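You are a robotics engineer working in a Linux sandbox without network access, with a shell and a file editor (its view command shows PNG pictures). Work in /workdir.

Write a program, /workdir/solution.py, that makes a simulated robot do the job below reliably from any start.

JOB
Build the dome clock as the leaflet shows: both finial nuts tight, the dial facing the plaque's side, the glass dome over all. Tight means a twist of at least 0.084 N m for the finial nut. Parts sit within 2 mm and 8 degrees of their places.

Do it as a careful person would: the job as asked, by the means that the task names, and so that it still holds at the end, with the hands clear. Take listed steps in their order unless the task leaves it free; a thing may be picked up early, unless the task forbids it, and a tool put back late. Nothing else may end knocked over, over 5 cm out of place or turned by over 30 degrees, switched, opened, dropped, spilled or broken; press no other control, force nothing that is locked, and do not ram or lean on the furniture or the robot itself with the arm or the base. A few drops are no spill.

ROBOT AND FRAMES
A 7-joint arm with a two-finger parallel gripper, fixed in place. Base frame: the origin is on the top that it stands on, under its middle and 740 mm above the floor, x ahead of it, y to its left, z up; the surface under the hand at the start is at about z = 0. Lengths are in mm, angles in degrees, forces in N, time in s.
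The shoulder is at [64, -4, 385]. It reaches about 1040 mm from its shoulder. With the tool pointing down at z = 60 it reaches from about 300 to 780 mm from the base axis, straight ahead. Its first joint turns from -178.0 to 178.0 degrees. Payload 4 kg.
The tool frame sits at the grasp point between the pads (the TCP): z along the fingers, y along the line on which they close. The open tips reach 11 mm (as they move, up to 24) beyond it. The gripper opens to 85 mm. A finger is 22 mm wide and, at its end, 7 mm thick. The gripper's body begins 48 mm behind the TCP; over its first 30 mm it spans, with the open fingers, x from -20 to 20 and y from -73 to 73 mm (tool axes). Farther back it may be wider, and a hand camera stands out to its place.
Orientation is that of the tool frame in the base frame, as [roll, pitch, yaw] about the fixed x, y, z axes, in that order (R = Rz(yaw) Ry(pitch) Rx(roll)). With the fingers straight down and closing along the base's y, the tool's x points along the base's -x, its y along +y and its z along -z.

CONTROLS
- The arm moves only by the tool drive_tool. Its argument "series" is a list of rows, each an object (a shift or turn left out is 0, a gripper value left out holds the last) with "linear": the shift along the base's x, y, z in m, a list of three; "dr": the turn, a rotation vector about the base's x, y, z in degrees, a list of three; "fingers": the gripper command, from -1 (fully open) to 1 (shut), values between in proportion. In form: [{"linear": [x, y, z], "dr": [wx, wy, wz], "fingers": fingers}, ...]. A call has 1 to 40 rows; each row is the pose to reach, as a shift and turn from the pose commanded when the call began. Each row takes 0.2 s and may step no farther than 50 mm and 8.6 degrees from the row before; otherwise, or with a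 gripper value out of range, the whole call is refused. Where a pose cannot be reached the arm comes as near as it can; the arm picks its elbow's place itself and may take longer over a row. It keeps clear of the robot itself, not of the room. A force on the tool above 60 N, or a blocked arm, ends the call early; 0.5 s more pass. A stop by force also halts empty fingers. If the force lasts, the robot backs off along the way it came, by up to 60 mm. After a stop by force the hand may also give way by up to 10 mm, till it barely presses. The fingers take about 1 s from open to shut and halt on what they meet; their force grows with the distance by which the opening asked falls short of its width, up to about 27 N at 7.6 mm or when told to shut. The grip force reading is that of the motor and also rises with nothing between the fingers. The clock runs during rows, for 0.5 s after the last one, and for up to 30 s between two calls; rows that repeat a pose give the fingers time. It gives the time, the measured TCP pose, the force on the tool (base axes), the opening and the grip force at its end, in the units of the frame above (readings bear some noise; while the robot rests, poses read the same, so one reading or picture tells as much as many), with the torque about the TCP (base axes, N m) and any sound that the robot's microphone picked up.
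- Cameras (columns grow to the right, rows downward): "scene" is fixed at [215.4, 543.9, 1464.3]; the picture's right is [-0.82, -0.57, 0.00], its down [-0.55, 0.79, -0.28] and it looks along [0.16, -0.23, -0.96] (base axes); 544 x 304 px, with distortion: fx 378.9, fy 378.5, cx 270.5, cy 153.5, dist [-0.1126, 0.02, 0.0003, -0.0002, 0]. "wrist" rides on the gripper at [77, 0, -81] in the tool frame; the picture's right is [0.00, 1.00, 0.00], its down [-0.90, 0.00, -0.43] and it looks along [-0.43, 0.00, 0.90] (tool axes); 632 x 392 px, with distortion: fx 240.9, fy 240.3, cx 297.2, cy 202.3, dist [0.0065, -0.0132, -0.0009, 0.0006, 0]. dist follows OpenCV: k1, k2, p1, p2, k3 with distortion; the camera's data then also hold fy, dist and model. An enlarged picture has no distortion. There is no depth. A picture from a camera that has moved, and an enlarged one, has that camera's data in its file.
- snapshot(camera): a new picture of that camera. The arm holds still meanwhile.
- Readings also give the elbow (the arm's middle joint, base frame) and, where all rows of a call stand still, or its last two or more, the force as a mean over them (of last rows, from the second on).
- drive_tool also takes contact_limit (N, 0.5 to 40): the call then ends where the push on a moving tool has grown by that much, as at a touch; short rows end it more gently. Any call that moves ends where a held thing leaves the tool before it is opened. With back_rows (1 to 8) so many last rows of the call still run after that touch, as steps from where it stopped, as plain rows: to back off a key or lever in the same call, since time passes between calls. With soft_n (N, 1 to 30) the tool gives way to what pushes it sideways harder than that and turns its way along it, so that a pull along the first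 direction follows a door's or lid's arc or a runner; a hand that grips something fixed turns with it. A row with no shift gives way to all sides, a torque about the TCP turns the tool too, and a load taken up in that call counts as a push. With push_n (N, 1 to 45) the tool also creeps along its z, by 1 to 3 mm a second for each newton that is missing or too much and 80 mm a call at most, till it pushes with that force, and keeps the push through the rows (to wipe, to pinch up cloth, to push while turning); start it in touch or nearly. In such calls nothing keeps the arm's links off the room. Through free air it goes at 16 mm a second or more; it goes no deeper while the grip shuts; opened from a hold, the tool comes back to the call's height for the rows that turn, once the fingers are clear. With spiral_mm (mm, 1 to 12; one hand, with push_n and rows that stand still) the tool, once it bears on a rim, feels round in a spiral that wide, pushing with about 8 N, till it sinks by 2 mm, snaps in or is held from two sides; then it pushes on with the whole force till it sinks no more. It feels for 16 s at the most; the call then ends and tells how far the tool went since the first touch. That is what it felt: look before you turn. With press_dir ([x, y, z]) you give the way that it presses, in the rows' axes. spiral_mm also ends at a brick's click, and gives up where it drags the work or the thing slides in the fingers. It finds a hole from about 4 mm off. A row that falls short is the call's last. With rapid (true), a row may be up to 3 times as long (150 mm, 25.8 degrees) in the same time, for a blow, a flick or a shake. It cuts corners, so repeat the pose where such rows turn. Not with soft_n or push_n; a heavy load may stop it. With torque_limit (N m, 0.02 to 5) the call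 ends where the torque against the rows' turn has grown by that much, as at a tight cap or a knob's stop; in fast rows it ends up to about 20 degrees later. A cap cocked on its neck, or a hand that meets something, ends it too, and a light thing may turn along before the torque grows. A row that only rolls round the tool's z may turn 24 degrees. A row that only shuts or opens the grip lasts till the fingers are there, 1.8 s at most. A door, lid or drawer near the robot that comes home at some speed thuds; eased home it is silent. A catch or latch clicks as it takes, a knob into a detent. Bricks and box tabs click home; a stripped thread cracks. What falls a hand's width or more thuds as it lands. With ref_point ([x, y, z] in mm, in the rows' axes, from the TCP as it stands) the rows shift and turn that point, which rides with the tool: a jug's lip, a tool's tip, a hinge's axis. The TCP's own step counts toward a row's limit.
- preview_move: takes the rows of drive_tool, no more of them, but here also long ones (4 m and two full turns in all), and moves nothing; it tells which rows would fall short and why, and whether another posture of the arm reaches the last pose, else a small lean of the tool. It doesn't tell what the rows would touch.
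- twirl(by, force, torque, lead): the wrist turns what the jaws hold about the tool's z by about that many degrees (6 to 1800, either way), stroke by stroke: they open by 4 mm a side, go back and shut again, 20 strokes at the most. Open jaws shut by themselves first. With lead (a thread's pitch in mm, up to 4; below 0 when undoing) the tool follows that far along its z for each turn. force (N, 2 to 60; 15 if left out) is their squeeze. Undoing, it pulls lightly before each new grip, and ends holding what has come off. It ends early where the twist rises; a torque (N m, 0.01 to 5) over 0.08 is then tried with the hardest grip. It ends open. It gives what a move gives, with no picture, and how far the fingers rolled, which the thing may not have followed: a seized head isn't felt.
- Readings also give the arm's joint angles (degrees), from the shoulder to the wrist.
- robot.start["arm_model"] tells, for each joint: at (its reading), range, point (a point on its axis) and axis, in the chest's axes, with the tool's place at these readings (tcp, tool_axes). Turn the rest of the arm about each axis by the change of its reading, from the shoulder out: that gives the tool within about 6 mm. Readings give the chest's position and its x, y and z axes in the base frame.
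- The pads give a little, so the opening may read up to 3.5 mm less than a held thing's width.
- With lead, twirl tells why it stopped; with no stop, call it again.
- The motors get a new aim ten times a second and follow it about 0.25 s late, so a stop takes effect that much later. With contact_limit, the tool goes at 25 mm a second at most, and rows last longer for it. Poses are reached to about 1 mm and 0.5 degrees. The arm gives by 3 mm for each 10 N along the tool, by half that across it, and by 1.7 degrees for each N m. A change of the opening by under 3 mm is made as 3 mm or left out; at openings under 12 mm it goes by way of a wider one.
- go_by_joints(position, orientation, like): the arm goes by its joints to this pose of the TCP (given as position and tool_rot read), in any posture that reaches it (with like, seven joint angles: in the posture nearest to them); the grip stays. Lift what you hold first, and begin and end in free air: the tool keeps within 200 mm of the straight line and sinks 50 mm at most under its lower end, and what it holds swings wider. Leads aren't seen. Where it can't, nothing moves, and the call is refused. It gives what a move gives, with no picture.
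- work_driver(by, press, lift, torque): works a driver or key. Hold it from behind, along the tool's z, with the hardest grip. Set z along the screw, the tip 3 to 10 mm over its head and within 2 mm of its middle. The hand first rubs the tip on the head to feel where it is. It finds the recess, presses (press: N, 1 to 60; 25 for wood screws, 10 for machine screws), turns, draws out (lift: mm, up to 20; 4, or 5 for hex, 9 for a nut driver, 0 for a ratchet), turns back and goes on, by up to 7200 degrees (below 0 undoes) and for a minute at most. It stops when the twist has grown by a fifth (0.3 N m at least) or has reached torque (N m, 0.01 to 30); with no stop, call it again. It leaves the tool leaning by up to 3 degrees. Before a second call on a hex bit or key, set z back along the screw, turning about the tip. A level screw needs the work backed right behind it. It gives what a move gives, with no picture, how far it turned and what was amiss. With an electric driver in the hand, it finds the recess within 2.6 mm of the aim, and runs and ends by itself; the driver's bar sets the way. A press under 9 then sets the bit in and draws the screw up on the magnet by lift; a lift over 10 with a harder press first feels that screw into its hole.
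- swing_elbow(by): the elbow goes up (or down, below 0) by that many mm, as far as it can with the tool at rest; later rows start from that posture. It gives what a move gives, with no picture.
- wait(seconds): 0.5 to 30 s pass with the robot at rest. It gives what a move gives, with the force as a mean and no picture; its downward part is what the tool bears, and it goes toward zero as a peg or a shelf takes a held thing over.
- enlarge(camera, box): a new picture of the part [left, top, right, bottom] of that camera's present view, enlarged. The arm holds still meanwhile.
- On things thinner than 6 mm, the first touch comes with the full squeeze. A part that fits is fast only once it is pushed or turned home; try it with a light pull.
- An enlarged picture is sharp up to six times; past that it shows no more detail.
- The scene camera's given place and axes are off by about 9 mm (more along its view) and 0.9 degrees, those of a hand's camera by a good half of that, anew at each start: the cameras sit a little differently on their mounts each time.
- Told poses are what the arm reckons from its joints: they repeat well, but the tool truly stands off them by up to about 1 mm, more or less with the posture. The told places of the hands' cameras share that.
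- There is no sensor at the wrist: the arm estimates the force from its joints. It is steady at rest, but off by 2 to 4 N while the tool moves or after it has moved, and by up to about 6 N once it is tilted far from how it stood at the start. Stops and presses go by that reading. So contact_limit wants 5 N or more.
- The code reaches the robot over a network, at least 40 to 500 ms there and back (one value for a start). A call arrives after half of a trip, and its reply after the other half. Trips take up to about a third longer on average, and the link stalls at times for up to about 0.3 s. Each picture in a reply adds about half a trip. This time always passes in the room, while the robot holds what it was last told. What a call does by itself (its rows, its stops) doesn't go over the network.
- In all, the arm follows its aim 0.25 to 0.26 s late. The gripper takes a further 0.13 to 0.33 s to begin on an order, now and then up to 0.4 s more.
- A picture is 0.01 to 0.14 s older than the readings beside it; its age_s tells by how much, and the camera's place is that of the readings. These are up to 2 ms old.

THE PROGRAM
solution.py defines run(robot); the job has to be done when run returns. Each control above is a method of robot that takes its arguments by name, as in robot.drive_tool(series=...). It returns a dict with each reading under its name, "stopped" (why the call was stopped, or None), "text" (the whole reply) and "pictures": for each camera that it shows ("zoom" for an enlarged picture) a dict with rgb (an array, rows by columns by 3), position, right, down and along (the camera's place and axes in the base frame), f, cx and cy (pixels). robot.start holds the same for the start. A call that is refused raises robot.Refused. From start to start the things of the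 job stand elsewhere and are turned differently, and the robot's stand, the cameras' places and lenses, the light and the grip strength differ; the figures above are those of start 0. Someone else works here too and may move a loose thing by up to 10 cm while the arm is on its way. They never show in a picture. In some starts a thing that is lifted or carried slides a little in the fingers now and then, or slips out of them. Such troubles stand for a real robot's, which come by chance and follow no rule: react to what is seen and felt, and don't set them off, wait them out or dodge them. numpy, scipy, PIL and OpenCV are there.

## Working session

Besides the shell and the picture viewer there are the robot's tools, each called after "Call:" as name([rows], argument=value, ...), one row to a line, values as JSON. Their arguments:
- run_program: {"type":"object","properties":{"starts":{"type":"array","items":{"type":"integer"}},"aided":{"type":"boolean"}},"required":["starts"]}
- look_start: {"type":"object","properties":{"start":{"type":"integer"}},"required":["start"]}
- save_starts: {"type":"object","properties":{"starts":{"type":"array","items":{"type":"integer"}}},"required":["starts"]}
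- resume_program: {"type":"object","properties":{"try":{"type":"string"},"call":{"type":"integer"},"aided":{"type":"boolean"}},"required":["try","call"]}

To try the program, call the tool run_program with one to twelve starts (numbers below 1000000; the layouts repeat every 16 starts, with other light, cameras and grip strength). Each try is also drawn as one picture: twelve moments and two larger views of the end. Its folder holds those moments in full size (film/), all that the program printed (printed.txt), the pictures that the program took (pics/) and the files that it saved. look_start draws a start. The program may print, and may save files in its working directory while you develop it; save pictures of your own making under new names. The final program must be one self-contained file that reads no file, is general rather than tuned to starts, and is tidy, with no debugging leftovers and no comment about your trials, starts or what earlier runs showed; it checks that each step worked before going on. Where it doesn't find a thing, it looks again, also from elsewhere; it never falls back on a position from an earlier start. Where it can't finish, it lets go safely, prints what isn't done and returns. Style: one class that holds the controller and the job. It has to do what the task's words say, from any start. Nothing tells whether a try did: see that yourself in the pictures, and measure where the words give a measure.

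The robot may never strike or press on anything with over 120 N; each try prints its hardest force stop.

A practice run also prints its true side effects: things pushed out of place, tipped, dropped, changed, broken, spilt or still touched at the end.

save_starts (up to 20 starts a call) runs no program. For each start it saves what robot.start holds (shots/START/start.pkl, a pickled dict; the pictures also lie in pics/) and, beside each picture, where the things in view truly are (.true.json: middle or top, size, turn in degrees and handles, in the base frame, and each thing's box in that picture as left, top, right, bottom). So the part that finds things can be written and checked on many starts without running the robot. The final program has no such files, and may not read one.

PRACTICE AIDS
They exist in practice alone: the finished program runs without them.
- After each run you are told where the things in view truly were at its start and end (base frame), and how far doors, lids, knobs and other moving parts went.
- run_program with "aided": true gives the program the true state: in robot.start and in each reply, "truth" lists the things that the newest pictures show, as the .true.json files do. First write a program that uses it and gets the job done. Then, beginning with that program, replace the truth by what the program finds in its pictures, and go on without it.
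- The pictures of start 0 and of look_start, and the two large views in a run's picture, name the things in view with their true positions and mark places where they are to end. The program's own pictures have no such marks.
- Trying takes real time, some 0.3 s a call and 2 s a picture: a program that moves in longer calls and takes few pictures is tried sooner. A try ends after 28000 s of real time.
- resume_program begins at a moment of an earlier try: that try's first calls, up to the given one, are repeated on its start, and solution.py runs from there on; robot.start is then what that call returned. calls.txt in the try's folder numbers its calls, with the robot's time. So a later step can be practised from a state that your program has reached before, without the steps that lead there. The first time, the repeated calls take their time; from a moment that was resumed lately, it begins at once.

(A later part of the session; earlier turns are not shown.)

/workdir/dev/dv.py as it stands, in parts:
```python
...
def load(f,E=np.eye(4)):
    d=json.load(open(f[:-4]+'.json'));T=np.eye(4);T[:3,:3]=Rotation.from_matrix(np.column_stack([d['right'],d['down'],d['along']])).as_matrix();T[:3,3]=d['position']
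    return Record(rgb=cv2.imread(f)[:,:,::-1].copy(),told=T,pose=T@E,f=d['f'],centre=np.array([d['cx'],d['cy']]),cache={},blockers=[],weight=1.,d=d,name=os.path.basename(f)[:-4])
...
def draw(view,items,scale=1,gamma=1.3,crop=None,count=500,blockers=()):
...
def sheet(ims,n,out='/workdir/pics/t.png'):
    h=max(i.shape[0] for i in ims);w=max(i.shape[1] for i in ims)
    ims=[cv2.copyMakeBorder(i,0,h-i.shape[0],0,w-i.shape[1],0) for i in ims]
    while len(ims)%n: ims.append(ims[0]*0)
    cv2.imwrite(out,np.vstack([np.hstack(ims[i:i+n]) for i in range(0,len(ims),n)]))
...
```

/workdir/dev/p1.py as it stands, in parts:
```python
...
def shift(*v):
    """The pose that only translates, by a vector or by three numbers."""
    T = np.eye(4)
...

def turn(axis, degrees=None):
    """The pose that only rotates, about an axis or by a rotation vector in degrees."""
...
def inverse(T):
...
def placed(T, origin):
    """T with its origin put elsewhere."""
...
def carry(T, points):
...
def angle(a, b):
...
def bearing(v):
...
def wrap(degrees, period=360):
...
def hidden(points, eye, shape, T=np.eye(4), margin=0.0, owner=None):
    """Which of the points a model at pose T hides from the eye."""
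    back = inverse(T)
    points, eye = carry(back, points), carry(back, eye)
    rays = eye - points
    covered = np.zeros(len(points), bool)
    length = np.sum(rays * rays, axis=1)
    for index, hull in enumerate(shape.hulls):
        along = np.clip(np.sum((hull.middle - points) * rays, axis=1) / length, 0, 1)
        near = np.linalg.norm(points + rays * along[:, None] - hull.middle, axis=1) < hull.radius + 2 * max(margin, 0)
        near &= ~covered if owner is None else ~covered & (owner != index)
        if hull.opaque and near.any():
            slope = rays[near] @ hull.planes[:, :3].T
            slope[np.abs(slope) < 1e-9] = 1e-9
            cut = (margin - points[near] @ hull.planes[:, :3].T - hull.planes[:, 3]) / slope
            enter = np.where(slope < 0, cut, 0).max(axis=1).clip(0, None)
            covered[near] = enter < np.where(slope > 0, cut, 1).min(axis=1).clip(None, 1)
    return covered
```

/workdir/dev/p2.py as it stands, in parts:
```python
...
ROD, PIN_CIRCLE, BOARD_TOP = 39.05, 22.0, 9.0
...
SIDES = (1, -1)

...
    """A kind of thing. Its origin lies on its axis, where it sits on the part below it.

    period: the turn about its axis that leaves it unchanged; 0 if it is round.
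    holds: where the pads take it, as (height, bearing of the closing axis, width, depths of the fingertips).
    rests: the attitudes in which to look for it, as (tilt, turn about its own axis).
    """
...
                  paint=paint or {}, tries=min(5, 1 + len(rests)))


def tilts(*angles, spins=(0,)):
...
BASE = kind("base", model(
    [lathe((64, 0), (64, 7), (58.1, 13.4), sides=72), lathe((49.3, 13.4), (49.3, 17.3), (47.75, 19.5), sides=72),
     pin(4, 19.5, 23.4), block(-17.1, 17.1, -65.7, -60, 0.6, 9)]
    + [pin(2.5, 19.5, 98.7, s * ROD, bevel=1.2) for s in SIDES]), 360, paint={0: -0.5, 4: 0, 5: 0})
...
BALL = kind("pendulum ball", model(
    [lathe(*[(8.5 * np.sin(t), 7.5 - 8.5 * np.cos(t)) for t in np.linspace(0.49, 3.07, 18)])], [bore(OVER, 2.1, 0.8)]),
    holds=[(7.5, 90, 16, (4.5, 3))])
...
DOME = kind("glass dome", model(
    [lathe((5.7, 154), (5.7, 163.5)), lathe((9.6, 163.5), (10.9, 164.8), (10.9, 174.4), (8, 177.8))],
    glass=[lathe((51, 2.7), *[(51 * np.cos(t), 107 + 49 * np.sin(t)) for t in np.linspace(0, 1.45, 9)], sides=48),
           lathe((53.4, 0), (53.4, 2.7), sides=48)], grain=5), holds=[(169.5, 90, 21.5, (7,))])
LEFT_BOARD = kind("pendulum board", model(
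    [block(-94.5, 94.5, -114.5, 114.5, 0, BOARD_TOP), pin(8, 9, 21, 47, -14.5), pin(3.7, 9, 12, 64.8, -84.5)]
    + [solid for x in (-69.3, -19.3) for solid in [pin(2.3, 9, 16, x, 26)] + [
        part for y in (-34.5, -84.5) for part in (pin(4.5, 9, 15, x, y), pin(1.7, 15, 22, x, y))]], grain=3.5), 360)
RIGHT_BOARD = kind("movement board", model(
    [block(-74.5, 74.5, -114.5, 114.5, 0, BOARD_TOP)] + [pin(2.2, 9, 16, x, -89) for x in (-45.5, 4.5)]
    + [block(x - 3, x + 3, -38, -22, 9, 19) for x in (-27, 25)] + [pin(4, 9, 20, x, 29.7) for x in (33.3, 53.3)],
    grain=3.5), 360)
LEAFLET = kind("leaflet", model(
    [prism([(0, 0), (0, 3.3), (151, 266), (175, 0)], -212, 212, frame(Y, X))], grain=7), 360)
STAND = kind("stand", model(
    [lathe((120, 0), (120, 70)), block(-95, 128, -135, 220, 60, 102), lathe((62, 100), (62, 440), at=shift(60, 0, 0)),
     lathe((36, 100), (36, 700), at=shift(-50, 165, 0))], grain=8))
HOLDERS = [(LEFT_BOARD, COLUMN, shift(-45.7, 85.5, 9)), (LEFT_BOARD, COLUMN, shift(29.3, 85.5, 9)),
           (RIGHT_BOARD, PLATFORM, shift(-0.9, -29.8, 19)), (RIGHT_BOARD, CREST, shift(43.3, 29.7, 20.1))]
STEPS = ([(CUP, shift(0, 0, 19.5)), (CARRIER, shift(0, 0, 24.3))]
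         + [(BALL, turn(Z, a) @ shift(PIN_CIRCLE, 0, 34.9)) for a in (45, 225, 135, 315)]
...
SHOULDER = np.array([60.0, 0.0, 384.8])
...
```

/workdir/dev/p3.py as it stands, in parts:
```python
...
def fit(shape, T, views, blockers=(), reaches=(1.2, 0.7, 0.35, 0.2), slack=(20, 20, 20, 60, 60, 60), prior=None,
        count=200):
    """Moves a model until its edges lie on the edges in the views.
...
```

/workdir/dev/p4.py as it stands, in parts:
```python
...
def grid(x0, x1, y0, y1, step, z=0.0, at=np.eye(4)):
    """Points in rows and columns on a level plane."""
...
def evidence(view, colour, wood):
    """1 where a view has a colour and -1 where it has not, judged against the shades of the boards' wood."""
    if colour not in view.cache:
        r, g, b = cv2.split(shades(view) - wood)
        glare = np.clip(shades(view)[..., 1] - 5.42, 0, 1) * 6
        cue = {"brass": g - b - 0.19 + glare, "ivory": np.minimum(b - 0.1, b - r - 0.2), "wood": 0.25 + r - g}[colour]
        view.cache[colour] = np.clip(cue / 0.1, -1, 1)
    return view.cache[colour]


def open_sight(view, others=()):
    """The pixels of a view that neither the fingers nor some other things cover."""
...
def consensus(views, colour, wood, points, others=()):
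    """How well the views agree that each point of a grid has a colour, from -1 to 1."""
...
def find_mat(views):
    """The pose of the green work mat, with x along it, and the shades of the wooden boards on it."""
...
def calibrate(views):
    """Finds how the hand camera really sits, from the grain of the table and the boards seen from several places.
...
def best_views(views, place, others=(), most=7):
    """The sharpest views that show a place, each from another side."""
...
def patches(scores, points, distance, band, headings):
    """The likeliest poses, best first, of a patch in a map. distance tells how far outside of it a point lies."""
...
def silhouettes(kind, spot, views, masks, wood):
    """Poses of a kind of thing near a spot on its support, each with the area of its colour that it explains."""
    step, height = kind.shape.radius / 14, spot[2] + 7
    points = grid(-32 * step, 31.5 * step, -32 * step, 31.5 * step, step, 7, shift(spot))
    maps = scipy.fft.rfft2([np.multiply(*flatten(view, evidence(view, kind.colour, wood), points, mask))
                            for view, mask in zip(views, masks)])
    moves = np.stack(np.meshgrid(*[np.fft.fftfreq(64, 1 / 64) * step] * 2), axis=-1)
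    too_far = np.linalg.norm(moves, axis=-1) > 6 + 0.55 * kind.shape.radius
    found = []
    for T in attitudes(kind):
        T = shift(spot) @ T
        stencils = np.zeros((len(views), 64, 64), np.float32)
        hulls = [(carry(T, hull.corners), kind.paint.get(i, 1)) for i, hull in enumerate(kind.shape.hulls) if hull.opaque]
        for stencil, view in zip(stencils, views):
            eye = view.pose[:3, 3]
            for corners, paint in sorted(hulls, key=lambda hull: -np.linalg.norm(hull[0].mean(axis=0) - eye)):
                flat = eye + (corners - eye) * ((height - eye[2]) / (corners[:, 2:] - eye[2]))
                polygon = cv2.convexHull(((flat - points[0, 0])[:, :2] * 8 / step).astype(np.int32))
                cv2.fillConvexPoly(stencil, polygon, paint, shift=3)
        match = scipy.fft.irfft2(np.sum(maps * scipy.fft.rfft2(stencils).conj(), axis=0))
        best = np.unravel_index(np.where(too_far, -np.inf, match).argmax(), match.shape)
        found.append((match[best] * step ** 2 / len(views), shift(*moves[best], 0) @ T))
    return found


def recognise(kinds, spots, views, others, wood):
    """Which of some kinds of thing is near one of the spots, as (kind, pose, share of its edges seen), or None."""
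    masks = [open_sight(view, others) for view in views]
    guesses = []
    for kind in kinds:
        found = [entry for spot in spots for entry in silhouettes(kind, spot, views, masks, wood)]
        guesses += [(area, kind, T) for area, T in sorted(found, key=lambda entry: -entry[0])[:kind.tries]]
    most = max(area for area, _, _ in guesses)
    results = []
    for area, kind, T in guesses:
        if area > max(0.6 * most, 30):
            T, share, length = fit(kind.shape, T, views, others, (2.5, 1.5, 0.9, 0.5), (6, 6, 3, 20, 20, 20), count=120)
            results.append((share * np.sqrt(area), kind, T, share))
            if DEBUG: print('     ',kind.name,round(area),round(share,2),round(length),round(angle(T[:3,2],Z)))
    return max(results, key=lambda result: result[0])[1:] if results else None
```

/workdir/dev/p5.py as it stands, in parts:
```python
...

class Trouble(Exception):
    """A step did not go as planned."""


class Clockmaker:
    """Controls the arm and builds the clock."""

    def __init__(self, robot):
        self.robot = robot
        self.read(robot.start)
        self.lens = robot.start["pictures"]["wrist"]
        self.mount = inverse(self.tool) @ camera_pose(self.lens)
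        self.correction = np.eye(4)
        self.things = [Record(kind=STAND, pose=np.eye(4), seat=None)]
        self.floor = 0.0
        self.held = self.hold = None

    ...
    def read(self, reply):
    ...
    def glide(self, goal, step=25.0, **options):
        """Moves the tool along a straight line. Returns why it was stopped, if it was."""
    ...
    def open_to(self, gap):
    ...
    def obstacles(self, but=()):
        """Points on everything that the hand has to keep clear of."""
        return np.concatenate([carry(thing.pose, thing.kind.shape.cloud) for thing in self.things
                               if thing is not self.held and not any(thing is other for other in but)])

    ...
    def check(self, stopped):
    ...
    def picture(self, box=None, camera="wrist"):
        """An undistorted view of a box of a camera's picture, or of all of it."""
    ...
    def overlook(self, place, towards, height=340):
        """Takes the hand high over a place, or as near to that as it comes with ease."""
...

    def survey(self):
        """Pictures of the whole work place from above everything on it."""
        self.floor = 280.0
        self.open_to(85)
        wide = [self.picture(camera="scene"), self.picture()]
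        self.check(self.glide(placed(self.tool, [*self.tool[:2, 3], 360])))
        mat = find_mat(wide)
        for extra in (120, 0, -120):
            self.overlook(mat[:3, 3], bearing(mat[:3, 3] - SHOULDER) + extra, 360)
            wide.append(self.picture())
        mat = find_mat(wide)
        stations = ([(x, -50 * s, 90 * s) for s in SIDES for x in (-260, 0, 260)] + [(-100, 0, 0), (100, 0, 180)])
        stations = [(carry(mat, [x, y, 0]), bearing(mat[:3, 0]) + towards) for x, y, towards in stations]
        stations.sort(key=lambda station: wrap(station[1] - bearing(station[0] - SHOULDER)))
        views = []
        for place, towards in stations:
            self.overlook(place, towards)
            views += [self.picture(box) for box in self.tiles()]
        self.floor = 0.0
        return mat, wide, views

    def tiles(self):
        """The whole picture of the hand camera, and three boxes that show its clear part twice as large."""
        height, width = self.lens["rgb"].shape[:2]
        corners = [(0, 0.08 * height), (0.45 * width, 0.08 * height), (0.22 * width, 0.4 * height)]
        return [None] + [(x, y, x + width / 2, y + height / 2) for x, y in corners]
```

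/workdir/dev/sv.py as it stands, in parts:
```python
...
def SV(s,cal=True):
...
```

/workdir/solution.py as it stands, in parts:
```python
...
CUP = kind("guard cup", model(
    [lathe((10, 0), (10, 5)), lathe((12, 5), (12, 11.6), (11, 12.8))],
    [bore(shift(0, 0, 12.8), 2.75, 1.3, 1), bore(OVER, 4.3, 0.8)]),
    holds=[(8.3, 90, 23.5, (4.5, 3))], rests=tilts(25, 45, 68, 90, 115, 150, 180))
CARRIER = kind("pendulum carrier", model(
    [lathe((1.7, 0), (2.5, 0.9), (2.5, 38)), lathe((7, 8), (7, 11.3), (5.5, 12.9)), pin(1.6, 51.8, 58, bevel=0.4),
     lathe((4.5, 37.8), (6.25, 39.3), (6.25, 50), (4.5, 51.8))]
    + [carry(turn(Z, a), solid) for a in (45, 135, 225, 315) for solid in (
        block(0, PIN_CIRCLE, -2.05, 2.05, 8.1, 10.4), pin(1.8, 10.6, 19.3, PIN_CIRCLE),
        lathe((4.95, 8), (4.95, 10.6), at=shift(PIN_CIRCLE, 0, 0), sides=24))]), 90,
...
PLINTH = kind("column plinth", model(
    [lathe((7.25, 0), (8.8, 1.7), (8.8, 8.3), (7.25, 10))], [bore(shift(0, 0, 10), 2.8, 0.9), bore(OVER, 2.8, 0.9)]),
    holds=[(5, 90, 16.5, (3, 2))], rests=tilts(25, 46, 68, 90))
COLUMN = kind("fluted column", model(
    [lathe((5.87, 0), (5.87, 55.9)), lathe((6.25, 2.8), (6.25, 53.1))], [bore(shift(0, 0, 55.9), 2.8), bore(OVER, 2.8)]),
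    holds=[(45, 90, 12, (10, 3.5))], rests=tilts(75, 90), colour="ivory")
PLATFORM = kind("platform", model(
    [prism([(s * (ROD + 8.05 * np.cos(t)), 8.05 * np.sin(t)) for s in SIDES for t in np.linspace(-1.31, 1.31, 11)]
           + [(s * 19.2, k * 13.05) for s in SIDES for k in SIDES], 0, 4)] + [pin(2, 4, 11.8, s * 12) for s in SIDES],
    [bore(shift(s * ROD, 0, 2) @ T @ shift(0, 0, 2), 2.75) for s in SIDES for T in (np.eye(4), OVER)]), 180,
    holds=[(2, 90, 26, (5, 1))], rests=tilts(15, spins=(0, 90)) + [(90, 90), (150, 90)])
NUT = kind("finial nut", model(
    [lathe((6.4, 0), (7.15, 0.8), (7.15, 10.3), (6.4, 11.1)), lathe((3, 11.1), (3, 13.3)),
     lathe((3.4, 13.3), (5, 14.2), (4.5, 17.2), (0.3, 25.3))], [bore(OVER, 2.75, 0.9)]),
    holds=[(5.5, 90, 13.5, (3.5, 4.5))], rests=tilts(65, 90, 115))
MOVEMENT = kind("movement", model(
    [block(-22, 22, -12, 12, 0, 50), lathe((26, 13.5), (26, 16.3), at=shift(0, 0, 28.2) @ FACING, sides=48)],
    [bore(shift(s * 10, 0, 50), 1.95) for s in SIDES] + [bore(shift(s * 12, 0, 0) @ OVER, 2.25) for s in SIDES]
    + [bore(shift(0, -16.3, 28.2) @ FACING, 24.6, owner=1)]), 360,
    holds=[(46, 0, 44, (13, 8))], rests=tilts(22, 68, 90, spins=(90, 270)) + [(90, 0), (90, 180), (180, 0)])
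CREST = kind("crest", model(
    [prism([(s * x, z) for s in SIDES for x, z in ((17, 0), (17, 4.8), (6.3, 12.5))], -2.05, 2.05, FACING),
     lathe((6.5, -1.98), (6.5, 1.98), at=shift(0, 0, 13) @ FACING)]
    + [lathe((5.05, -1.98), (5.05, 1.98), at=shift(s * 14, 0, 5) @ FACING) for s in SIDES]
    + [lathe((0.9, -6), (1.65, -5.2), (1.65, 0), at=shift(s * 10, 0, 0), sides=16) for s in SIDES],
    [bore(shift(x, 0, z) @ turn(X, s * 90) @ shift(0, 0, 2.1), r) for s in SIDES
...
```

```bash
cd /workdir && python3 - <<'EOF'
s=open('dev/p1.py').read()
s=s.replace('''    length = np.sum(rays * rays, axis=1)
    for index, hull in enumerate(shape.hulls):
        along = np.clip(np.sum((hull.middle - points) * rays, axis=1) / length, 0, 1)
        near = np.linalg.norm(points + rays * along[:, None] - hull.middle, axis=1) < hull.radius + 2 * max(margin, 0)
        near &= ~covered if owner is None else ~covered & (owner != index)
''','''    length = np.sum(rays * rays, axis=1)

    def passing(body):
        along = np.clip(np.sum((body.middle - points) * rays, axis=1) / length, 0, 1)
        return np.linalg.norm(points + rays * along[:, None] - body.middle, axis=1) < body.radius + 2 * max(margin, 0)

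    for index, hull in enumerate(shape.hulls if passing(shape).any() else ()):
        near = passing(hull) & ~covered & (owner != index)
''')
open('dev/p1.py','w').write(s)
s=open('dev/p2.py').read()
s=s.replace('''STEPS = (''','''BOARDS = (LEFT_BOARD, RIGHT_BOARD)
STEPS = (''')
open('dev/p2.py','w').write(s)
s=open('dev/p4.py').read()
s=s.replace("masks = [open_sight(view, others) for view in views]","masks = [open_sight(view, [other for other in others if other[0].middle[2] > 12 or other[0].radius < 100]) for view in views]")
s=s.replace("masks = [open_sight(view, [other for other in others if other[0].middle[2] > 12 or other[0].radius < 100]) for view in views]","masks = [open_sight(view, others) for view in views]")
open('dev/p4.py','w').write(s)
s=open('dev/p5.py').read()
a=s.index("    def survey(self):");b=s.index("    def tiles(self):")
s=s[:a]+'''    def survey(self):
        """Pictures of the whole work place from above everything on it."""
        self.floor = 280.0
        self.open_to(85)
        wide = [self.picture(camera="scene"), self.picture()]
        self.check(self.glide(placed(self.tool, [*self.tool[:2, 3], 360])))
        centre = find_mat(wide)[0][:3, 3]
        for extra in (120, 0, -120):
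            self.overlook(centre, bearing(centre - SHOULDER) + extra, 360)
            wide.append(self.picture())
        self.mat, self.wood = find_mat(wide)
        stations = [(x, -50 * s, 90 * s) for s in SIDES for x in (-260, 0, 260)] + [(-100, 0, 0), (100, 0, 180)]
        stations = [(carry(self.mat, [x, y, 0]), bearing(self.mat[:3, 0]) + towards) for x, y, towards in stations]
        stations.sort(key=lambda station: wrap(station[1] - bearing(station[0] - SHOULDER)))
        views = wide[2:]
        for place, towards in stations:
            self.overlook(place, towards)
            views += [self.picture(box) for box in self.tiles()]
        self.floor = 0.0
        self.correction, self.table = calibrate(views)
        for view in views:
            view.pose = view.told @ self.correction
        return views

'''+s[b:]+'''
    # ------------------------------------------------------------------------ knowing the place

    def others(self, *but):
        """The known things that may hide something, as models, poses and margins."""
        return [(thing.kind.shape, thing.pose, 1.5) for thing in self.things
                if thing is not self.held and thing.kind not in BOARDS and thing not in but]

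    def support(self, points, margin=0.0):
        """The height of what things would lie on at some points: the table or a board."""
        height = np.zeros(np.shape(points)[:-1])
        for thing in self.things:
            if thing.kind in BOARDS:
                local = np.abs(carry(inverse(thing.pose), points)[..., :2])
                height[np.all(local < thing.kind.shape.hulls[0].high[:2] + margin, axis=-1)] = BOARD_TOP
        return height

    def missing(self):
        """The kinds of the parts whose places aren't known, one for each part."""
        kinds = [BASE] + [kind for kind, _ in STEPS]
        for thing in self.things:
            if thing.kind in kinds:
                kinds.remove(thing.kind)
        return kinds

    def standing(self, kind, T, views):
        """The pose of a thing that stands level near pose T, and the share of its edges that the views confirm."""
        views = best_views(views, carry(T, kind.shape.middle), self.others())
        return fit(kind.shape, T, views, self.others(), (6, 3, 1.5, 0.8), LEVEL, count=300)[:2]

    def find_boards(self, views):
        """Finds the two boards, and the parts that stand in their holders."""
        points = grid(-520, 520, -300, 300, 3.0, BOARD_TOP, self.mat)
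        scores = consensus(views, "wood", self.wood, points, self.others())
        for board in BOARDS:
            a, b = board.shape.hulls[0].high[:2]
            options = []
            for T in patches(scores, points, lambda x, y: np.maximum(abs(x) - a, abs(y) - b), 10, range(-90, 90, 4)):
                for spin in (0, 180):
                    pose, share = self.standing(board, T @ turn(Z, spin), views)
                    parts = [(part, *self.standing(part, pose @ at, views)) for owner, part, at in HOLDERS if owner is board]
                    options.append((share + np.mean([part[2] for part in parts]), pose, parts))
            _, pose, parts = max(options, key=lambda option: option[0])
            self.things += [Thing(board, pose)] + [Thing(part, T) for part, T, share in parts if share > SEEN]
            scores[self.support(points) > 0] = -1

    def find_leaflet(self, views):
        points = grid(-520, 520, -480, 480, 3.0, 0, self.mat)
        scores = consensus(views, "ivory", self.wood, points, self.others())
        away = 0 if self.mat[:3, 1] @ self.mat[:3, 3] > 0 else 180
        guesses = patches(scores, points, lambda x, y: np.maximum(abs(x) - 212, np.where(y < 20, -y, 99)), 20,
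                          range(away - 40, away + 41, 2))
        pose, _ = max((self.standing(LEAFLET, T, views) for T in guesses), key=lambda option: option[1])
        self.things.append(Thing(LEAFLET, pose))

    def find_dome(self, views, points):
        """Looks for the dome by its knob."""
        points = points + Z * DOME.holds[0][0]
        scores = consensus(views, "brass", self.wood, points, self.others())
        options = [self.standing(DOME, T, views) for T in patches(scores, points, lambda x, y: np.hypot(x, y) - 11, 10, [0])]
        pose, share = max(options, key=lambda option: option[1], default=(None, 0))
        if share > SEEN:
            self.things.append(Thing(DOME, pose))

    def scan(self, views, points):
        """Looks for the missing parts in the views, within a grid of points on the table."""
        if DOME in self.missing():
            self.find_dome(views, points)
        cell = np.linalg.norm(points[0, 1] - points[0, 0]) ** 2
        raised = points + (7 + self.support(points))[..., None] * Z
        empty = [np.full(3, np.inf)]
        for colour in ["brass"] * 3 + ["ivory"]:
            if not any(kind.colour == colour for kind in self.missing()):
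                continue
            scores = consensus(views, colour, self.wood, raised, self.others())
            labels, count = ndimage.label(ndimage.gaussian_filter(scores, 0.8) > 0.1)
            blobs = sorted((points[labels == label + 1] for label in range(count)), key=len, reverse=True)
            for blob in blobs[:24]:
                spot, area = blob.mean(axis=0), len(blob) * cell
                kinds = {kind.name: kind for kind in self.missing() if kind is not DOME and kind.colour == colour
                         and 0.2 * kind.shape.radius ** 2 < area}
                chosen = best_views(views, spot + 14 * Z, self.others())
                if kinds and len(chosen) > 1 and cdist([spot], empty).min() > 5:
                    spots = [spot + Z * height for height in {float(self.support(spot, 12 * s)) for s in SIDES}]
                    if DEBUG: print('   blob',spot,area,len(chosen))
                    found = recognise(kinds.values(), spots, chosen, self.others(), self.wood)
                    if found and found[2] > SEEN:
                        self.things.append(Thing(*found[:2]))
                    else:
                        empty.append(spot)

    def take_stock(self, views):
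        """Finds everything on the table in the views of a survey."""
        self.find_leaflet(views)
        self.find_boards(views)
        self.scan(views, grid(-620, 620, -480, 480, 2.5, 0, self.mat))
'''
s=s.replace('''class Clockmaker:''','''class Thing:
    """Something on the table. Its seat is its pose on the clock's base, once it has been put there."""

    def __init__(self, kind, pose):
        self.kind, self.pose, self.seat = kind, pose, None


class Clockmaker:''')
s=s.replace("[Record(kind=STAND, pose=np.eye(4), seat=None)]","[Thing(STAND, np.eye(4))]")
s=s.replace('''class Trouble(Exception):''','''SEEN = 0.22
LEVEL = (30, 30, 0.05, 0.02, 0.02, 15)


class Trouble(Exception):''')
s=s.replace("if thing is not self.held and not any(thing is other for other in but)])","if thing is not self.held and thing not in but])")
open('dev/p5.py','w').write(s)
s=open('dev/p2.py').read()
s=s.replace('''def kind(name, shape, period=0, holds=(), rests=((0, 0),), colour="brass", paint=None):
    """A kind of thing.''','''class Kind:
    """A kind of thing.''')
s=s.replace('''    """
    return Record(name=name, shape=shape, period=period, holds=holds, rests=rests, colour=colour,
                  paint=paint or {}, tries=min(5, 1 + len(rests)))
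''','''    paint: for those of its solids that don't have its colour, how far they differ: 0 if uncertain, -1 if plainly.
    """

    def __init__(self, name, shape, period=0, holds=(), rests=((0, 0),), colour="brass", paint=()):
        self.name, self.shape, self.period, self.holds, self.rests = name, shape, period, holds, rests
        self.colour, self.paint = colour, dict(paint)
''').replace(" = kind("," = Kind(")
open('dev/p2.py','w').write(s)
s=open('dev/p4.py').read()
s=s.replace("[:kind.tries]]","[:min(5, 1 + len(kind.rests))]]")
open('dev/p4.py','w').write(s)
s=open('dev/p5.py').read()
s=s.replace('''kinds = {kind.name: kind for kind in self.missing() if kind is not DOME and kind.colour == colour
                         and 0.2 * kind.shape.radius ** 2 < area}''','''kinds = [kind for kind in dict.fromkeys(self.missing())
                         if kind is not DOME and kind.colour == colour and 0.2 * kind.shape.radius ** 2 < area]''').replace("kinds.values()","kinds")
open('dev/p5.py','w').write(s)
EOF
cat >> dev/sv.py <<'EOF'
DEBUG=0
NAMES={'base':'dome clock base','platform':'clock platform','movement':'dome clock movement','crest':'dial crest'}
def offline(s):
    class R: pass
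    r=R();r.start=pickle.load(open(f'/workdir/shots/{s%16}/start.pkl','rb'))
    c=Clockmaker(r);d=SV(s);c.mat,c.wood=find_mat(d.wide);c.correction=d.E;c.table=d.table
    return c,d
def compare(c,truth,quiet=True):
    out=[]
    for t in c.things:
        tr=[x for x in truth if x['name']==NAMES.get(t.kind.name,t.kind.name)]
        if not tr: continue
        w=carry(t.pose,t.kind.shape.corners);m=carry(t.pose,t.kind.shape.middle)
        x=min(tr,key=lambda x:np.linalg.norm(m-x['centre']));e=m-x['centre'];tilt=angle(t.pose[:3,2],Z)
        dy=wrap(bearing(t.pose[:3,0])-x['yaw'],t.kind.period) if t.kind.period and tilt<40 else 0
        bad=np.linalg.norm(e)>2.6 or (t.kind is not BALL and abs(tilt-x['tilt'])>6) or abs(dy)>4
        if bad or not quiet: out.append(f"{t.kind.name} {m[:2].round()} e{e.round(1)} tilt {tilt:.0f}/{x['tilt']} dy {dy:.0f}")
    return out
EOF
cat > dev/t12.py <<'EOF'
exec(open('/workdir/dev/sv.py').read())
DEBUG=int(os.environ.get('D',0))
for s in map(int,sys.argv[1:]):
    c,d=offline(s);t0=time.time()
    c.take_stock(d.views+d.wide[2:])
    print(s,round(time.time()-t0),'missing',[k.name for k in c.missing()],*compare(c,d.truth),sep='\n    ' if compare(c,d.truth) else ' ')
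    pickle.dump([(t.kind.name,t.pose) for t in c.things],open(f'/workdir/dev/things{s}.pkl','wb'))
EOF
export OMP_NUM_THREADS=1; (python3 dev/t12.py 16 17 18 19 20 21 22 23 > /tmp/a.txt 2>&1 &  python3 dev/t12.py 24 25 26 27 28 29 30 31 > /tmp/b.txt 2>&1; wait; cat /tmp/a.txt /tmp/b.txt | tr -s '\n ' ' ' | sed 's/ \([123][0-9] [0-9]* missing\)/\n\1/g')
```

```text
16 17 missing ['column plinth'] movement [300. 298.] e[ 0.4 -0.2 -4. ] tilt 177/0 dy 0 finial nut [299. 111.] e[-154.5 156.2 8.7] tilt 91/90 dy 0 pendulum ball [441. 238.] e[70.7 0.1 -1.3] tilt 15/0 dy 0 pendulum ball [408. 193.] e[ 37.7 -45. -0.4] tilt 66/0 dy 0 column plinth [370. 237.] e[-36.7 43.3 1.9] tilt 90/0 dy 0
17 17 missing ['pendulum carrier', 'movement'] glass dome [239. -63.] e[-1.5 -2.7 -0.1] tilt 0/0 dy 0 guard cup [469. 553.] e[ 0.7 -0.4 -2.5] tilt 10/0 dy 0 finial nut [148. -29.] e[-293.9 -194.9 1.9] tilt 88/90 dy 0 finial nut [414. 63.] e[ -28. -103.1 4.9] tilt 66/90 dy 0 pendulum ball [447. 159.] e[-42. 3.3 -0.8] tilt 52/0 dy 0 pendulum ball [513. 198.] e[23.8 41.7 -0.1] tilt 14/0 dy 0 column plinth [744. 407.] e[283.7 117.6 2.4] tilt 39/0 dy 0
18 21 missing ['pendulum carrier'] movement [427. 319.] e[ 0.2 1.3 -3.8] tilt 178/0 dy 0 column plinth [122. 572.] e[-73.3 151.3 8. ] tilt 91/0 dy 0 guard cup [163. 508.] e[-1. 0.4 2.3] tilt 15/0 dy 0 pendulum ball [442. 410.] e[ 43.6 -96.6 -10.3] tilt 8/0 dy 0 column plinth [170. 43.] e[ -24.8 -377.8 3.1] tilt 56/0 dy 0 finial nut [193. 423.] e[ 41.5 203.8 8.3] tilt 5/90 dy 0
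19 21 missing ['pendulum carrier'] movement [289. 272.] e[-4.9 -0.4 -2.9] tilt 88/0 dy 0 pendulum ball [412. 483.] e[-38.2 165. -0.8] tilt 6/0 dy 0 finial nut [591. 52.] e[202.1 145.1 -9.5] tilt 88/90 dy 0 column plinth [454. 254.] e[-81.6 216.3 3.7] tilt 89/0 dy 0 column plinth [450. 317.] e[ 37.8 -167.9 2.1] tilt 86/0 dy 0
20 19 missing ['pendulum carrier'] base [532. 74.] e[ 0.2 -1.2 -0.3] tilt 0/0 dy -6 movement [405. 142.] e[-0.7 -2.7 2. ] tilt 2/0 dy -1 guard cup [822. 252.] e[ 1.9 -0.4 -3.1] tilt 9/0 dy 0 finial nut [488. 311.] e[201.3 146.6 4.4] tilt 10/90 dy 0 pendulum ball [621. 13.] e[ -38.8 -192.6 -9.6] tilt 10/0 dy 0 column plinth [193. 158.] e[-400.6 -93.2 -8.2] tilt 73/0 dy 0
21 19 missing [] pendulum ball [ 450. -146.] e[-157.6 -227.1 -1.2] tilt 31/0 dy 0 pendulum ball [434. 340.] e[-167.5 -35. -9.9] tilt 55/0 dy 0 finial nut [537. -8.] e[ 86.8 132.2 -0.4] tilt 86/90 dy 0 pendulum ball [533. 375.] e[-68.8 0. -10.1] tilt 63/0 dy 0 finial nut [600. 372.] e[150.2 511.9 15.9] tilt 16/90 dy 0 column plinth [607. 80.] e[ 71.7 -295.2 2.8] tilt 96/0 dy 0 column plinth [306. 162.] e[-129.5 -177.6 4.1] tilt 68/0 dy 0
22 20 missing ['pendulum carrier'] movement [685. 56.] e[ 5.4 -2.6 0.4] tilt 89/0 dy 0 finial nut [519. 354.] e[44.5 59.4 5.6] tilt 57/90 dy 0 pendulum ball [653. 272.] e[-110.7 -80.9 5.7] tilt 9/0 dy 0 pendulum ball [450. 362.] e[-79.7 22.1 -0.4] tilt 7/79 dy 0 column plinth [478. 297.] e[ 26.5 -64.6 5.6] tilt 69/0 dy 0 finial nut [440. 109.] e[ -35.5 -186.4 0.1] tilt 89/90 dy 0 column plinth [776. 392.] e[123. 121.1 -5.5] tilt 52/0 dy 0
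23 19 missing ['column plinth', 'column plinth'] movement [169. 263.] e[-3.1 4.1 1. ] tilt 20/0 dy -10 guard cup [718. 287.] e[ 2.4 -1.3 -0.9] tilt 68/0 dy 0 pendulum ball [749. 202.] e[177.7 -71.7 -11. ] tilt 6/0 dy 0 pendulum ball [648. 429.] e[-9.7 38.4 -2.4] tilt 4/0 dy 0 finial nut [527. 48.] e[ 215.7 -148.2 0.1] tilt 89/90 dy 0 finial nut [655. 384.] e[344.2 188.5 2.7] tilt 69/90 dy 0
24 23 missing ['pendulum carrier'] base [367. 59.] e[-0.7 1.1 -0.1] tilt 0/0 dy 47 column plinth [689. 215.] e[-49. 162.4 7.9] tilt 91/0 dy 0 pendulum ball [739. 53.] e[ 15.6 -69.1 -1.8] tilt 5/0 dy 0 pendulum ball [346. 223.] e[-154.9 14. -10.6] tilt 12/0 dy 0 finial nut [331. 160.] e[32.5 30.9 -0.2] tilt 86/90 dy 0 column plinth [722. 123.] e[-16. 70.1 7.3] tilt 79/0 dy 0
25 21 missing ['pendulum carrier'] base [465. 194.] e[-0.5 0.3 -0.2] tilt 0/0 dy 7 column plinth [646. 216.] e[68.7 61.4 6.1] tilt 67/0 dy 0 pendulum ball [733. 397.] e[209.2 -86.5 7. ] tilt 5/0 dy 0 pendulum ball [577. 156.] e[-27.6 51.8 -0.1] tilt 29/0 dy 0 finial nut [208. 37.] e[-158.8 -244. -0. ] tilt 90/90 dy 0 finial nut [524. 479.] e[156.8 198.3 2.8] tilt 59/90 dy 0 column plinth [352. 232.] e[-225.4 76.6 2. ] tilt 73/0 dy 0
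26 20 missing ['pendulum carrier', 'finial nut'] movement [735. 167.] e[-0.5 -0.9 -5.2] tilt 179/0 dy 0 pendulum ball [367. 72.] e[147. -96.5 -2.5] tilt 29/0 dy 0 pendulum ball [278. 140.] e[ 58. -29.4 -1.4] tilt 11/0 dy 0 column plinth [689. 421.] e[321.3 348.5 4. ] tilt 90/0 dy 0 column plinth [533. 157.] e[164.9 84. 4.9] tilt 88/0 dy 0 finial nut [216. 166.] e[-359. -219.8 -2.9] tilt 129/90 dy 0
27 27 missing ['pendulum carrier', 'column plinth', 'finial nut', 'finial nut'] base [508. 145.] e[ 1.2 -0.1 -0.1] tilt 0/0 dy 179 movement [459. -26.] e[-1.8 4.5 0.5] tilt 96/87 dy 0 guard cup [489. 307.] e[-1.6 0.2 0.4] tilt 40/31 dy 0 pendulum ball [643. 296.] e[-51.1 18.5 -2.6] tilt 8/0 dy 0 column plinth [324. 299.] e[-319.2 4.7 -4.4] tilt 89/0 dy 0 pendulum ball [646. 501.] e[101.7 17.2 -1.7] tilt 13/0 dy 0
28 20 missing ['pendulum carrier'] movement [459. 154.] e[0.8 2.8 1.1] tilt 1/0 dy 0 guard cup [ 93. 403.] e[-0.7 -1.3 -0.6] tilt 6/0 dy 0 column plinth [115. 343.] e[-254.4 -29.7 4.6] tilt 90/0 dy 0 pendulum ball [452. 655.] e[ 33.2 113.8 -2.6] tilt 2/0 dy 0 finial nut [407. 442.] e[263.9 13.8 -0. ] tilt 87/90 dy 0 pendulum ball [369. 372.] e[ -50.1 -168.7 -0.8] tilt 32/0 dy 0 finial nut [146. 485.] e[ 2.5 57. 5.5] tilt 3/90 dy 0 column plinth [274. 753.] e[-177.6 97.9 2.6] tilt 84/0 dy 0
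29 16 missing ['pendulum carrier'] leaflet [502. 462.] e[ 0.9 -8.7 -0. ] tilt 0/0 dy 0 guard cup [369. -42.] e[1.9 0.6 2.1] tilt 21/0 dy 0 column plinth [811. 373.] e[298.1 365.8 5.5] tilt 40/0 dy 0 pendulum ball [506. 324.] e[ 38.5 216.9 0.6] tilt 1/0 dy 0 pendulum ball [242. 459.] e[-29.7 137.5 -0.8] tilt 3/0 dy 0 pendulum ball [514. 5.] e[ 46. -101.9 -2. ] tilt 24/0 dy 0 column plinth [274. 320.] e[ 33.4 -138. 2.7] tilt 58/0 dy 0 finial nut [178. 136.] e[-276. 130.9 5.4] tilt 56/90 dy 0 finial nut [469. 108.] e[ 14.8 102.6 7.1] tilt 6/90 dy 0
30 16 missing ['guard cup', 'pendulum carrier'] column plinth [412. 233.] e[-390.8 -67. -1. ] tilt 65/46 dy 0 finial nut [496. -85.] e[ 210.5 -198.3 9. ] tilt 89/90 dy 0 pendulum ball [845. 244.] e[ 242.7 -100.5 -10.3] tilt 6/0 dy 0 finial nut [555. 395.] e[270. 282.3 8.3] tilt 6/90 dy 0
31 17 missing ['pendulum carrier'] movement [363. 183.] e[-0.1 0.7 0. ] tilt 178/0 dy 0 column plinth [573. 269.] e[66.5 11.4 3.8] tilt 53/0 dy 0 pendulum ball [505. 258.] e[ 6. 89.9 8.2] tilt 13/0 dy 0 finial nut [285. 75.] e[-96.2 331.9 0.6] tilt 88/90 dy 0 pendulum ball [524. -34.] e[-54.6 -31.5 -1. ] tilt 16/0 dy 0 column plinth [587. -48.] e[ 63.3 -13.5 2.1] tilt 102/0 dy 0 
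```

```bash
cd /workdir && cat > dev/t13.py <<'EOF'
exec(open('/workdir/dev/sv.py').read())
KINDS=[CUP,CARRIER,BALL,PLINTH,NUT,MOVEMENT]
ims=[]
for s in map(int,sys.argv[1:]):
    c,d=offline(s);views=d.views+d.wide[2:]
    for t in d.truth:
        k=[k for k in KINDS if NAMES.get(k.name,k.name)==t['name']]
        if not k: continue
        k=k[0];spot=np.array(t['centre'])*[1,1,0]+Z*(9 if t['foot_top_z'][0]>5 else 0)
        vs=best_views(views,spot+14*Z,c.others());masks=[open_sight(v) for v in vs];row=[]
        for kk in KINDS:
            if kk.shape.radius>20 and k.shape.radius<20: continue
            f=sorted(silhouettes(kk,spot,vs,masks,c.wood),key=lambda e:-e[0]);a,T=f[0]
            U,sh,ln=fit(kk.shape,T,vs,[],(2.5,1.5,.9,.5),(6,6,3,20,20,20),count=120)
            row.append(f"{'*' if kk is k else ''}{kk.name[-5:]} {a:.0f} {sh:.2f} {ln:.0f} t{angle(T[:3,2],Z):.0f}>{angle(U[:3,2],Z):.0f}")
            if kk is k: 
                ims+=[draw(v,[(k.shape,U)],3 if k.shape.radius<20 else 1.2,crop=(110,110),count=60) for v in vs[:6]]+[np.zeros((110,110,3),'u1')]*(6-len(vs[:6]))
        print(t['tilt'],len(vs),' | '.join(row))
sheet(ims,12)
EOF
python3 dev/t13.py 16 19
```

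```text
0 7 *d cup 377 0.55 117 t0>1 |  ball 269 0.27 14 t0>33 | linth 313 0.26 37 t46>74 | l nut 292 0.36 51 t65>82
0 6 d cup 168 0.28 46 t90>92 | *rrier 169 0.52 273 t0>1 |  ball 163 0.32 18 t0>34 | linth 169 0.28 39 t46>49 | l nut 204 0.28 44 t65>60 | ement 370 0.12 58 t68>70
0 5 d cup -76 0.22 37 t90>92 | * ball 71 0.50 28 t0>40 | linth 76 0.28 37 t90>95 | l nut 67 0.32 50 t115>117
0 7 d cup -101 0.21 33 t68>69 | * ball 36 0.50 27 t0>19 | linth 41 0.29 37 t90>90 | l nut 51 0.31 42 t0>12
116 6 d cup -79 0.28 43 t68>68 | * ball 74 0.68 36 t0>11 | linth 68 0.39 49 t90>91 | l nut 62 0.40 62 t115>120
0 6 d cup -139 0.28 44 t68>68 | * ball 5 0.64 34 t0>21 | linth 11 0.38 46 t90>85 | l nut 4 0.39 49 t0>16
0 7 d cup -89 0.19 32 t90>92 |  ball 47 0.64 35 t0>28 | *linth 47 0.36 48 t90>106 | l nut 68 0.41 55 t0>4
0 7 d cup -70 0.18 28 t90>94 |  ball 70 0.69 37 t0>5 | *linth 64 0.29 37 t90>100 | l nut 91 0.39 52 t0>11
0 5 d cup 612 0.09 21 t45>43 | rrier 1216 0.12 64 t22>25 |  ball 286 0.14 7 t0>5 | linth 340 0.11 17 t46>57 | l nut 354 0.09 12 t65>59 | *ement 2189 0.35 119 t0>1
90 7 d cup -2 0.27 50 t68>75 |  ball 120 0.28 16 t0>23 | linth 135 0.34 45 t68>68 | *l nut 131 0.54 82 t90>87
0 7 *d cup 385 0.58 128 t0>1 |  ball 264 0.37 20 t0>18 | linth 308 0.29 44 t46>60 | l nut 288 0.31 50 t90>79
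0 7 d cup 69 0.33 60 t90>97 | *rrier -20 0.61 332 t0>0 |  ball 110 0.34 19 t0>33 | linth 114 0.35 42 t90>88 | l nut 119 0.32 47 t65>61 | ement 265 0.14 69 t90>92
0 6 d cup -11 0.32 48 t68>67 | * ball 122 0.66 36 t0>8 | linth 113 0.41 54 t90>91 | l nut 118 0.46 59 t0>3
60 3 d cup 32 0.19 28 t90>87 | * ball 170 0.80 43 t0>10 | linth 164 0.36 51 t68>59 | l nut 163 0.35 55 t115>114
0 6 d cup -1 0.24 38 t115>116 | * ball 144 0.46 25 t0>12 | linth 135 0.27 37 t46>36 | l nut 126 0.36 47 t0>13
0 6 d cup 62 0.17 25 t68>66 | * ball 215 0.64 34 t0>16 | linth 194 0.38 54 t46>46 | l nut 189 0.31 41 t0>11
0 3 d cup 29 0.30 48 t68>66 |  ball 164 0.67 36 t0>10 | *linth 157 0.39 53 t68>64 | l nut 156 0.43 67 t115>115
0 7 d cup 37 0.21 33 t68>67 |  ball 166 0.77 41 t0>12 | *linth 151 0.52 84 t0>5 | l nut 164 0.33 43 t0>5
0 4 d cup 202 0.23 50 t115>115 | rrier 531 0.19 103 t45>47 |  ball 60 0.34 18 t0>19 | linth 99 0.26 36 t68>56 | l nut 133 0.20 27 t65>65 | *ement 1734 0.41 205 t0>2
90 5 d cup 74 0.28 42 t90>91 |  ball 135 0.40 20 t0>9 | linth 155 0.43 51 t90>88 | *l nut 158 0.58 76 t90>90
```

View /workdir/pics/t.png

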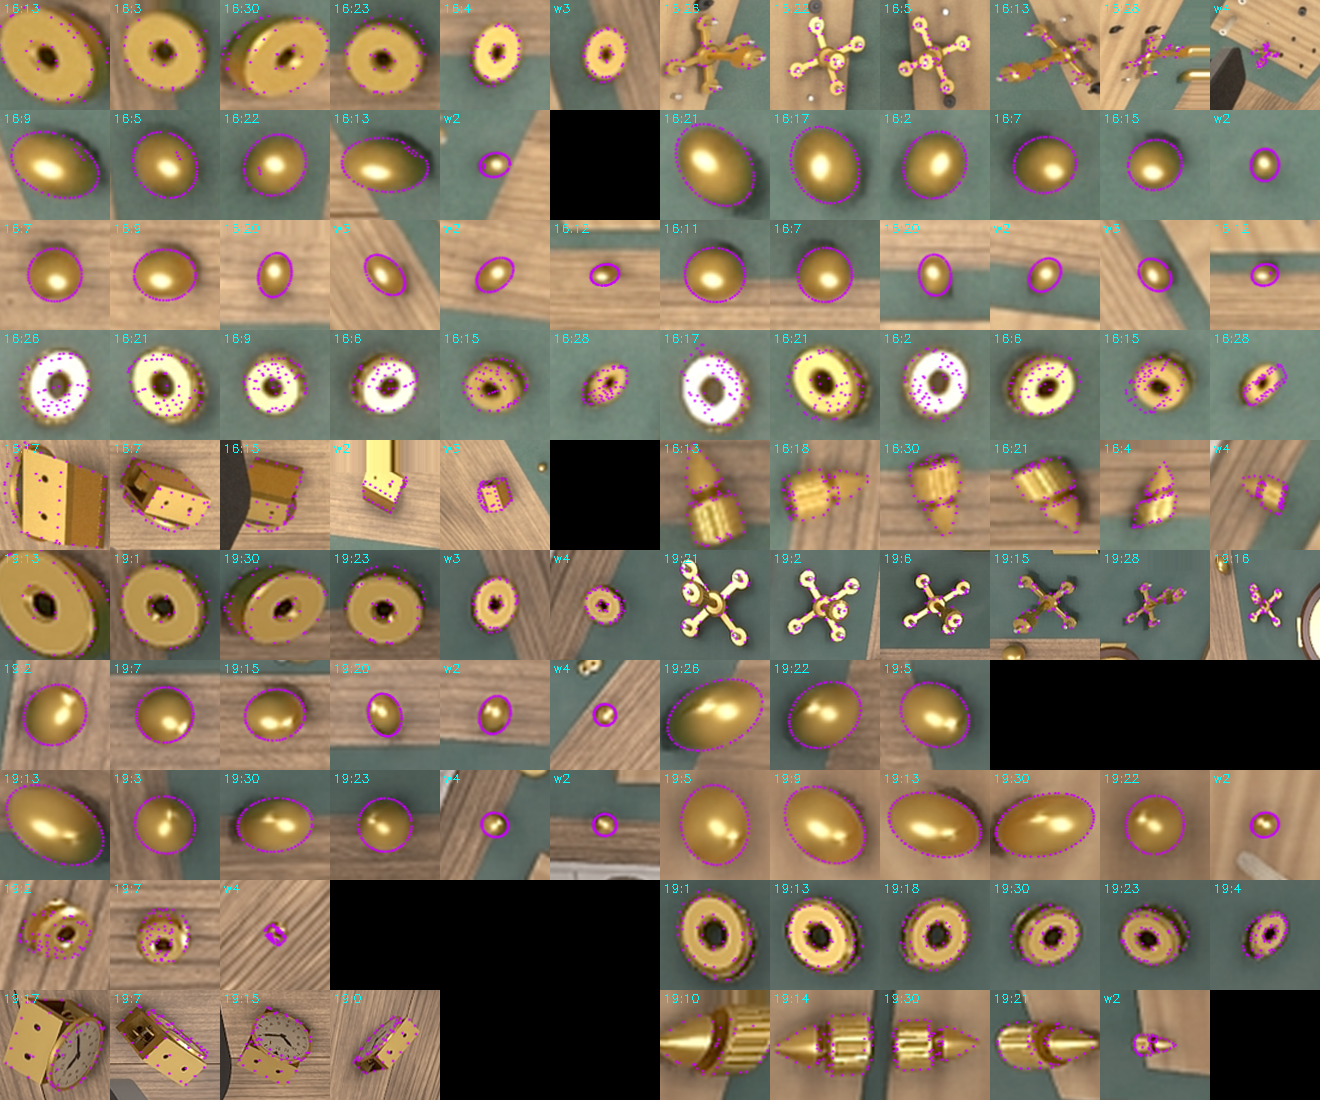

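```bash
cd /workdir && python3 - <<'EOF'
s=open('dev/p4.py').read()
s=s.replace('''        cue = {"brass": g - b - 0.19 + glare, "ivory": np.minimum(b - 0.1, b - r - 0.2), "wood": 0.25 + r - g}[colour]
        view.cache[colour] = np.clip(cue / 0.1, -1, 1)''','''        cues = {"brass": g - b + 0.4 * (g - r) + glare - 0.15, "ivory": np.minimum(b - 0.1, b - r - 0.2),
                "wood": 0.25 + r - g}
        view.cache[colour] = np.clip(cues[colour] / 0.1, -1, 1)''')
s=s.replace('''    step, height = kind.shape.radius / 14, spot[2] + 7
    points = grid(-32 * step, 31.5 * step, -32 * step, 31.5 * step, step, 7, shift(spot))''','''    size, step, height = 96, kind.shape.radius / 22, spot[2] + 7
    points = grid(*np.array([-size, size - 1] * 2) * step / 2, step, 7, shift(spot))''')
s=s.replace("np.fft.fftfreq(64, 1 / 64)","np.fft.fftfreq(size, 1 / size)").replace("(len(views), 64, 64)","(len(views), size, size)")
open('dev/p4.py','w').write(s)
EOF
cat > dev/t14.py <<'EOF'
exec(open('/workdir/dev/sv.py').read())
ims=[]
for s in map(int,sys.argv[1:]):
    c,d=offline(s);views=d.views+d.wide[2:]
    K={k.name:k for k in (LEAFLET,LEFT_BOARD,RIGHT_BOARD,COLUMN,PLATFORM,CREST,DOME,BASE)}
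    c.things+=[Thing(K[n],T) for n,T in pickle.load(open(f'dev/things{s}.pkl','rb')) if n in K]
    pts=grid(-560,560,-380,380,2.5,0,c.mat)[::-1]
    sc=consensus(views,'brass',c.wood,pts+(7+c.support(pts))[...,None]*Z,c.others())
    im=cv2.applyColorMap(((sc+1)*127).astype('u1'),cv2.COLORMAP_TURBO);cv2.putText(im,str(s),(3,12),0,.4,(255,255,255),1);ims.append(im)
sheet(ims,3)
EOF
python3 dev/t14.py 16 17 18 19 20 21 22 23 24 25 26 27 28 29 30
```

```text
(no output)
```

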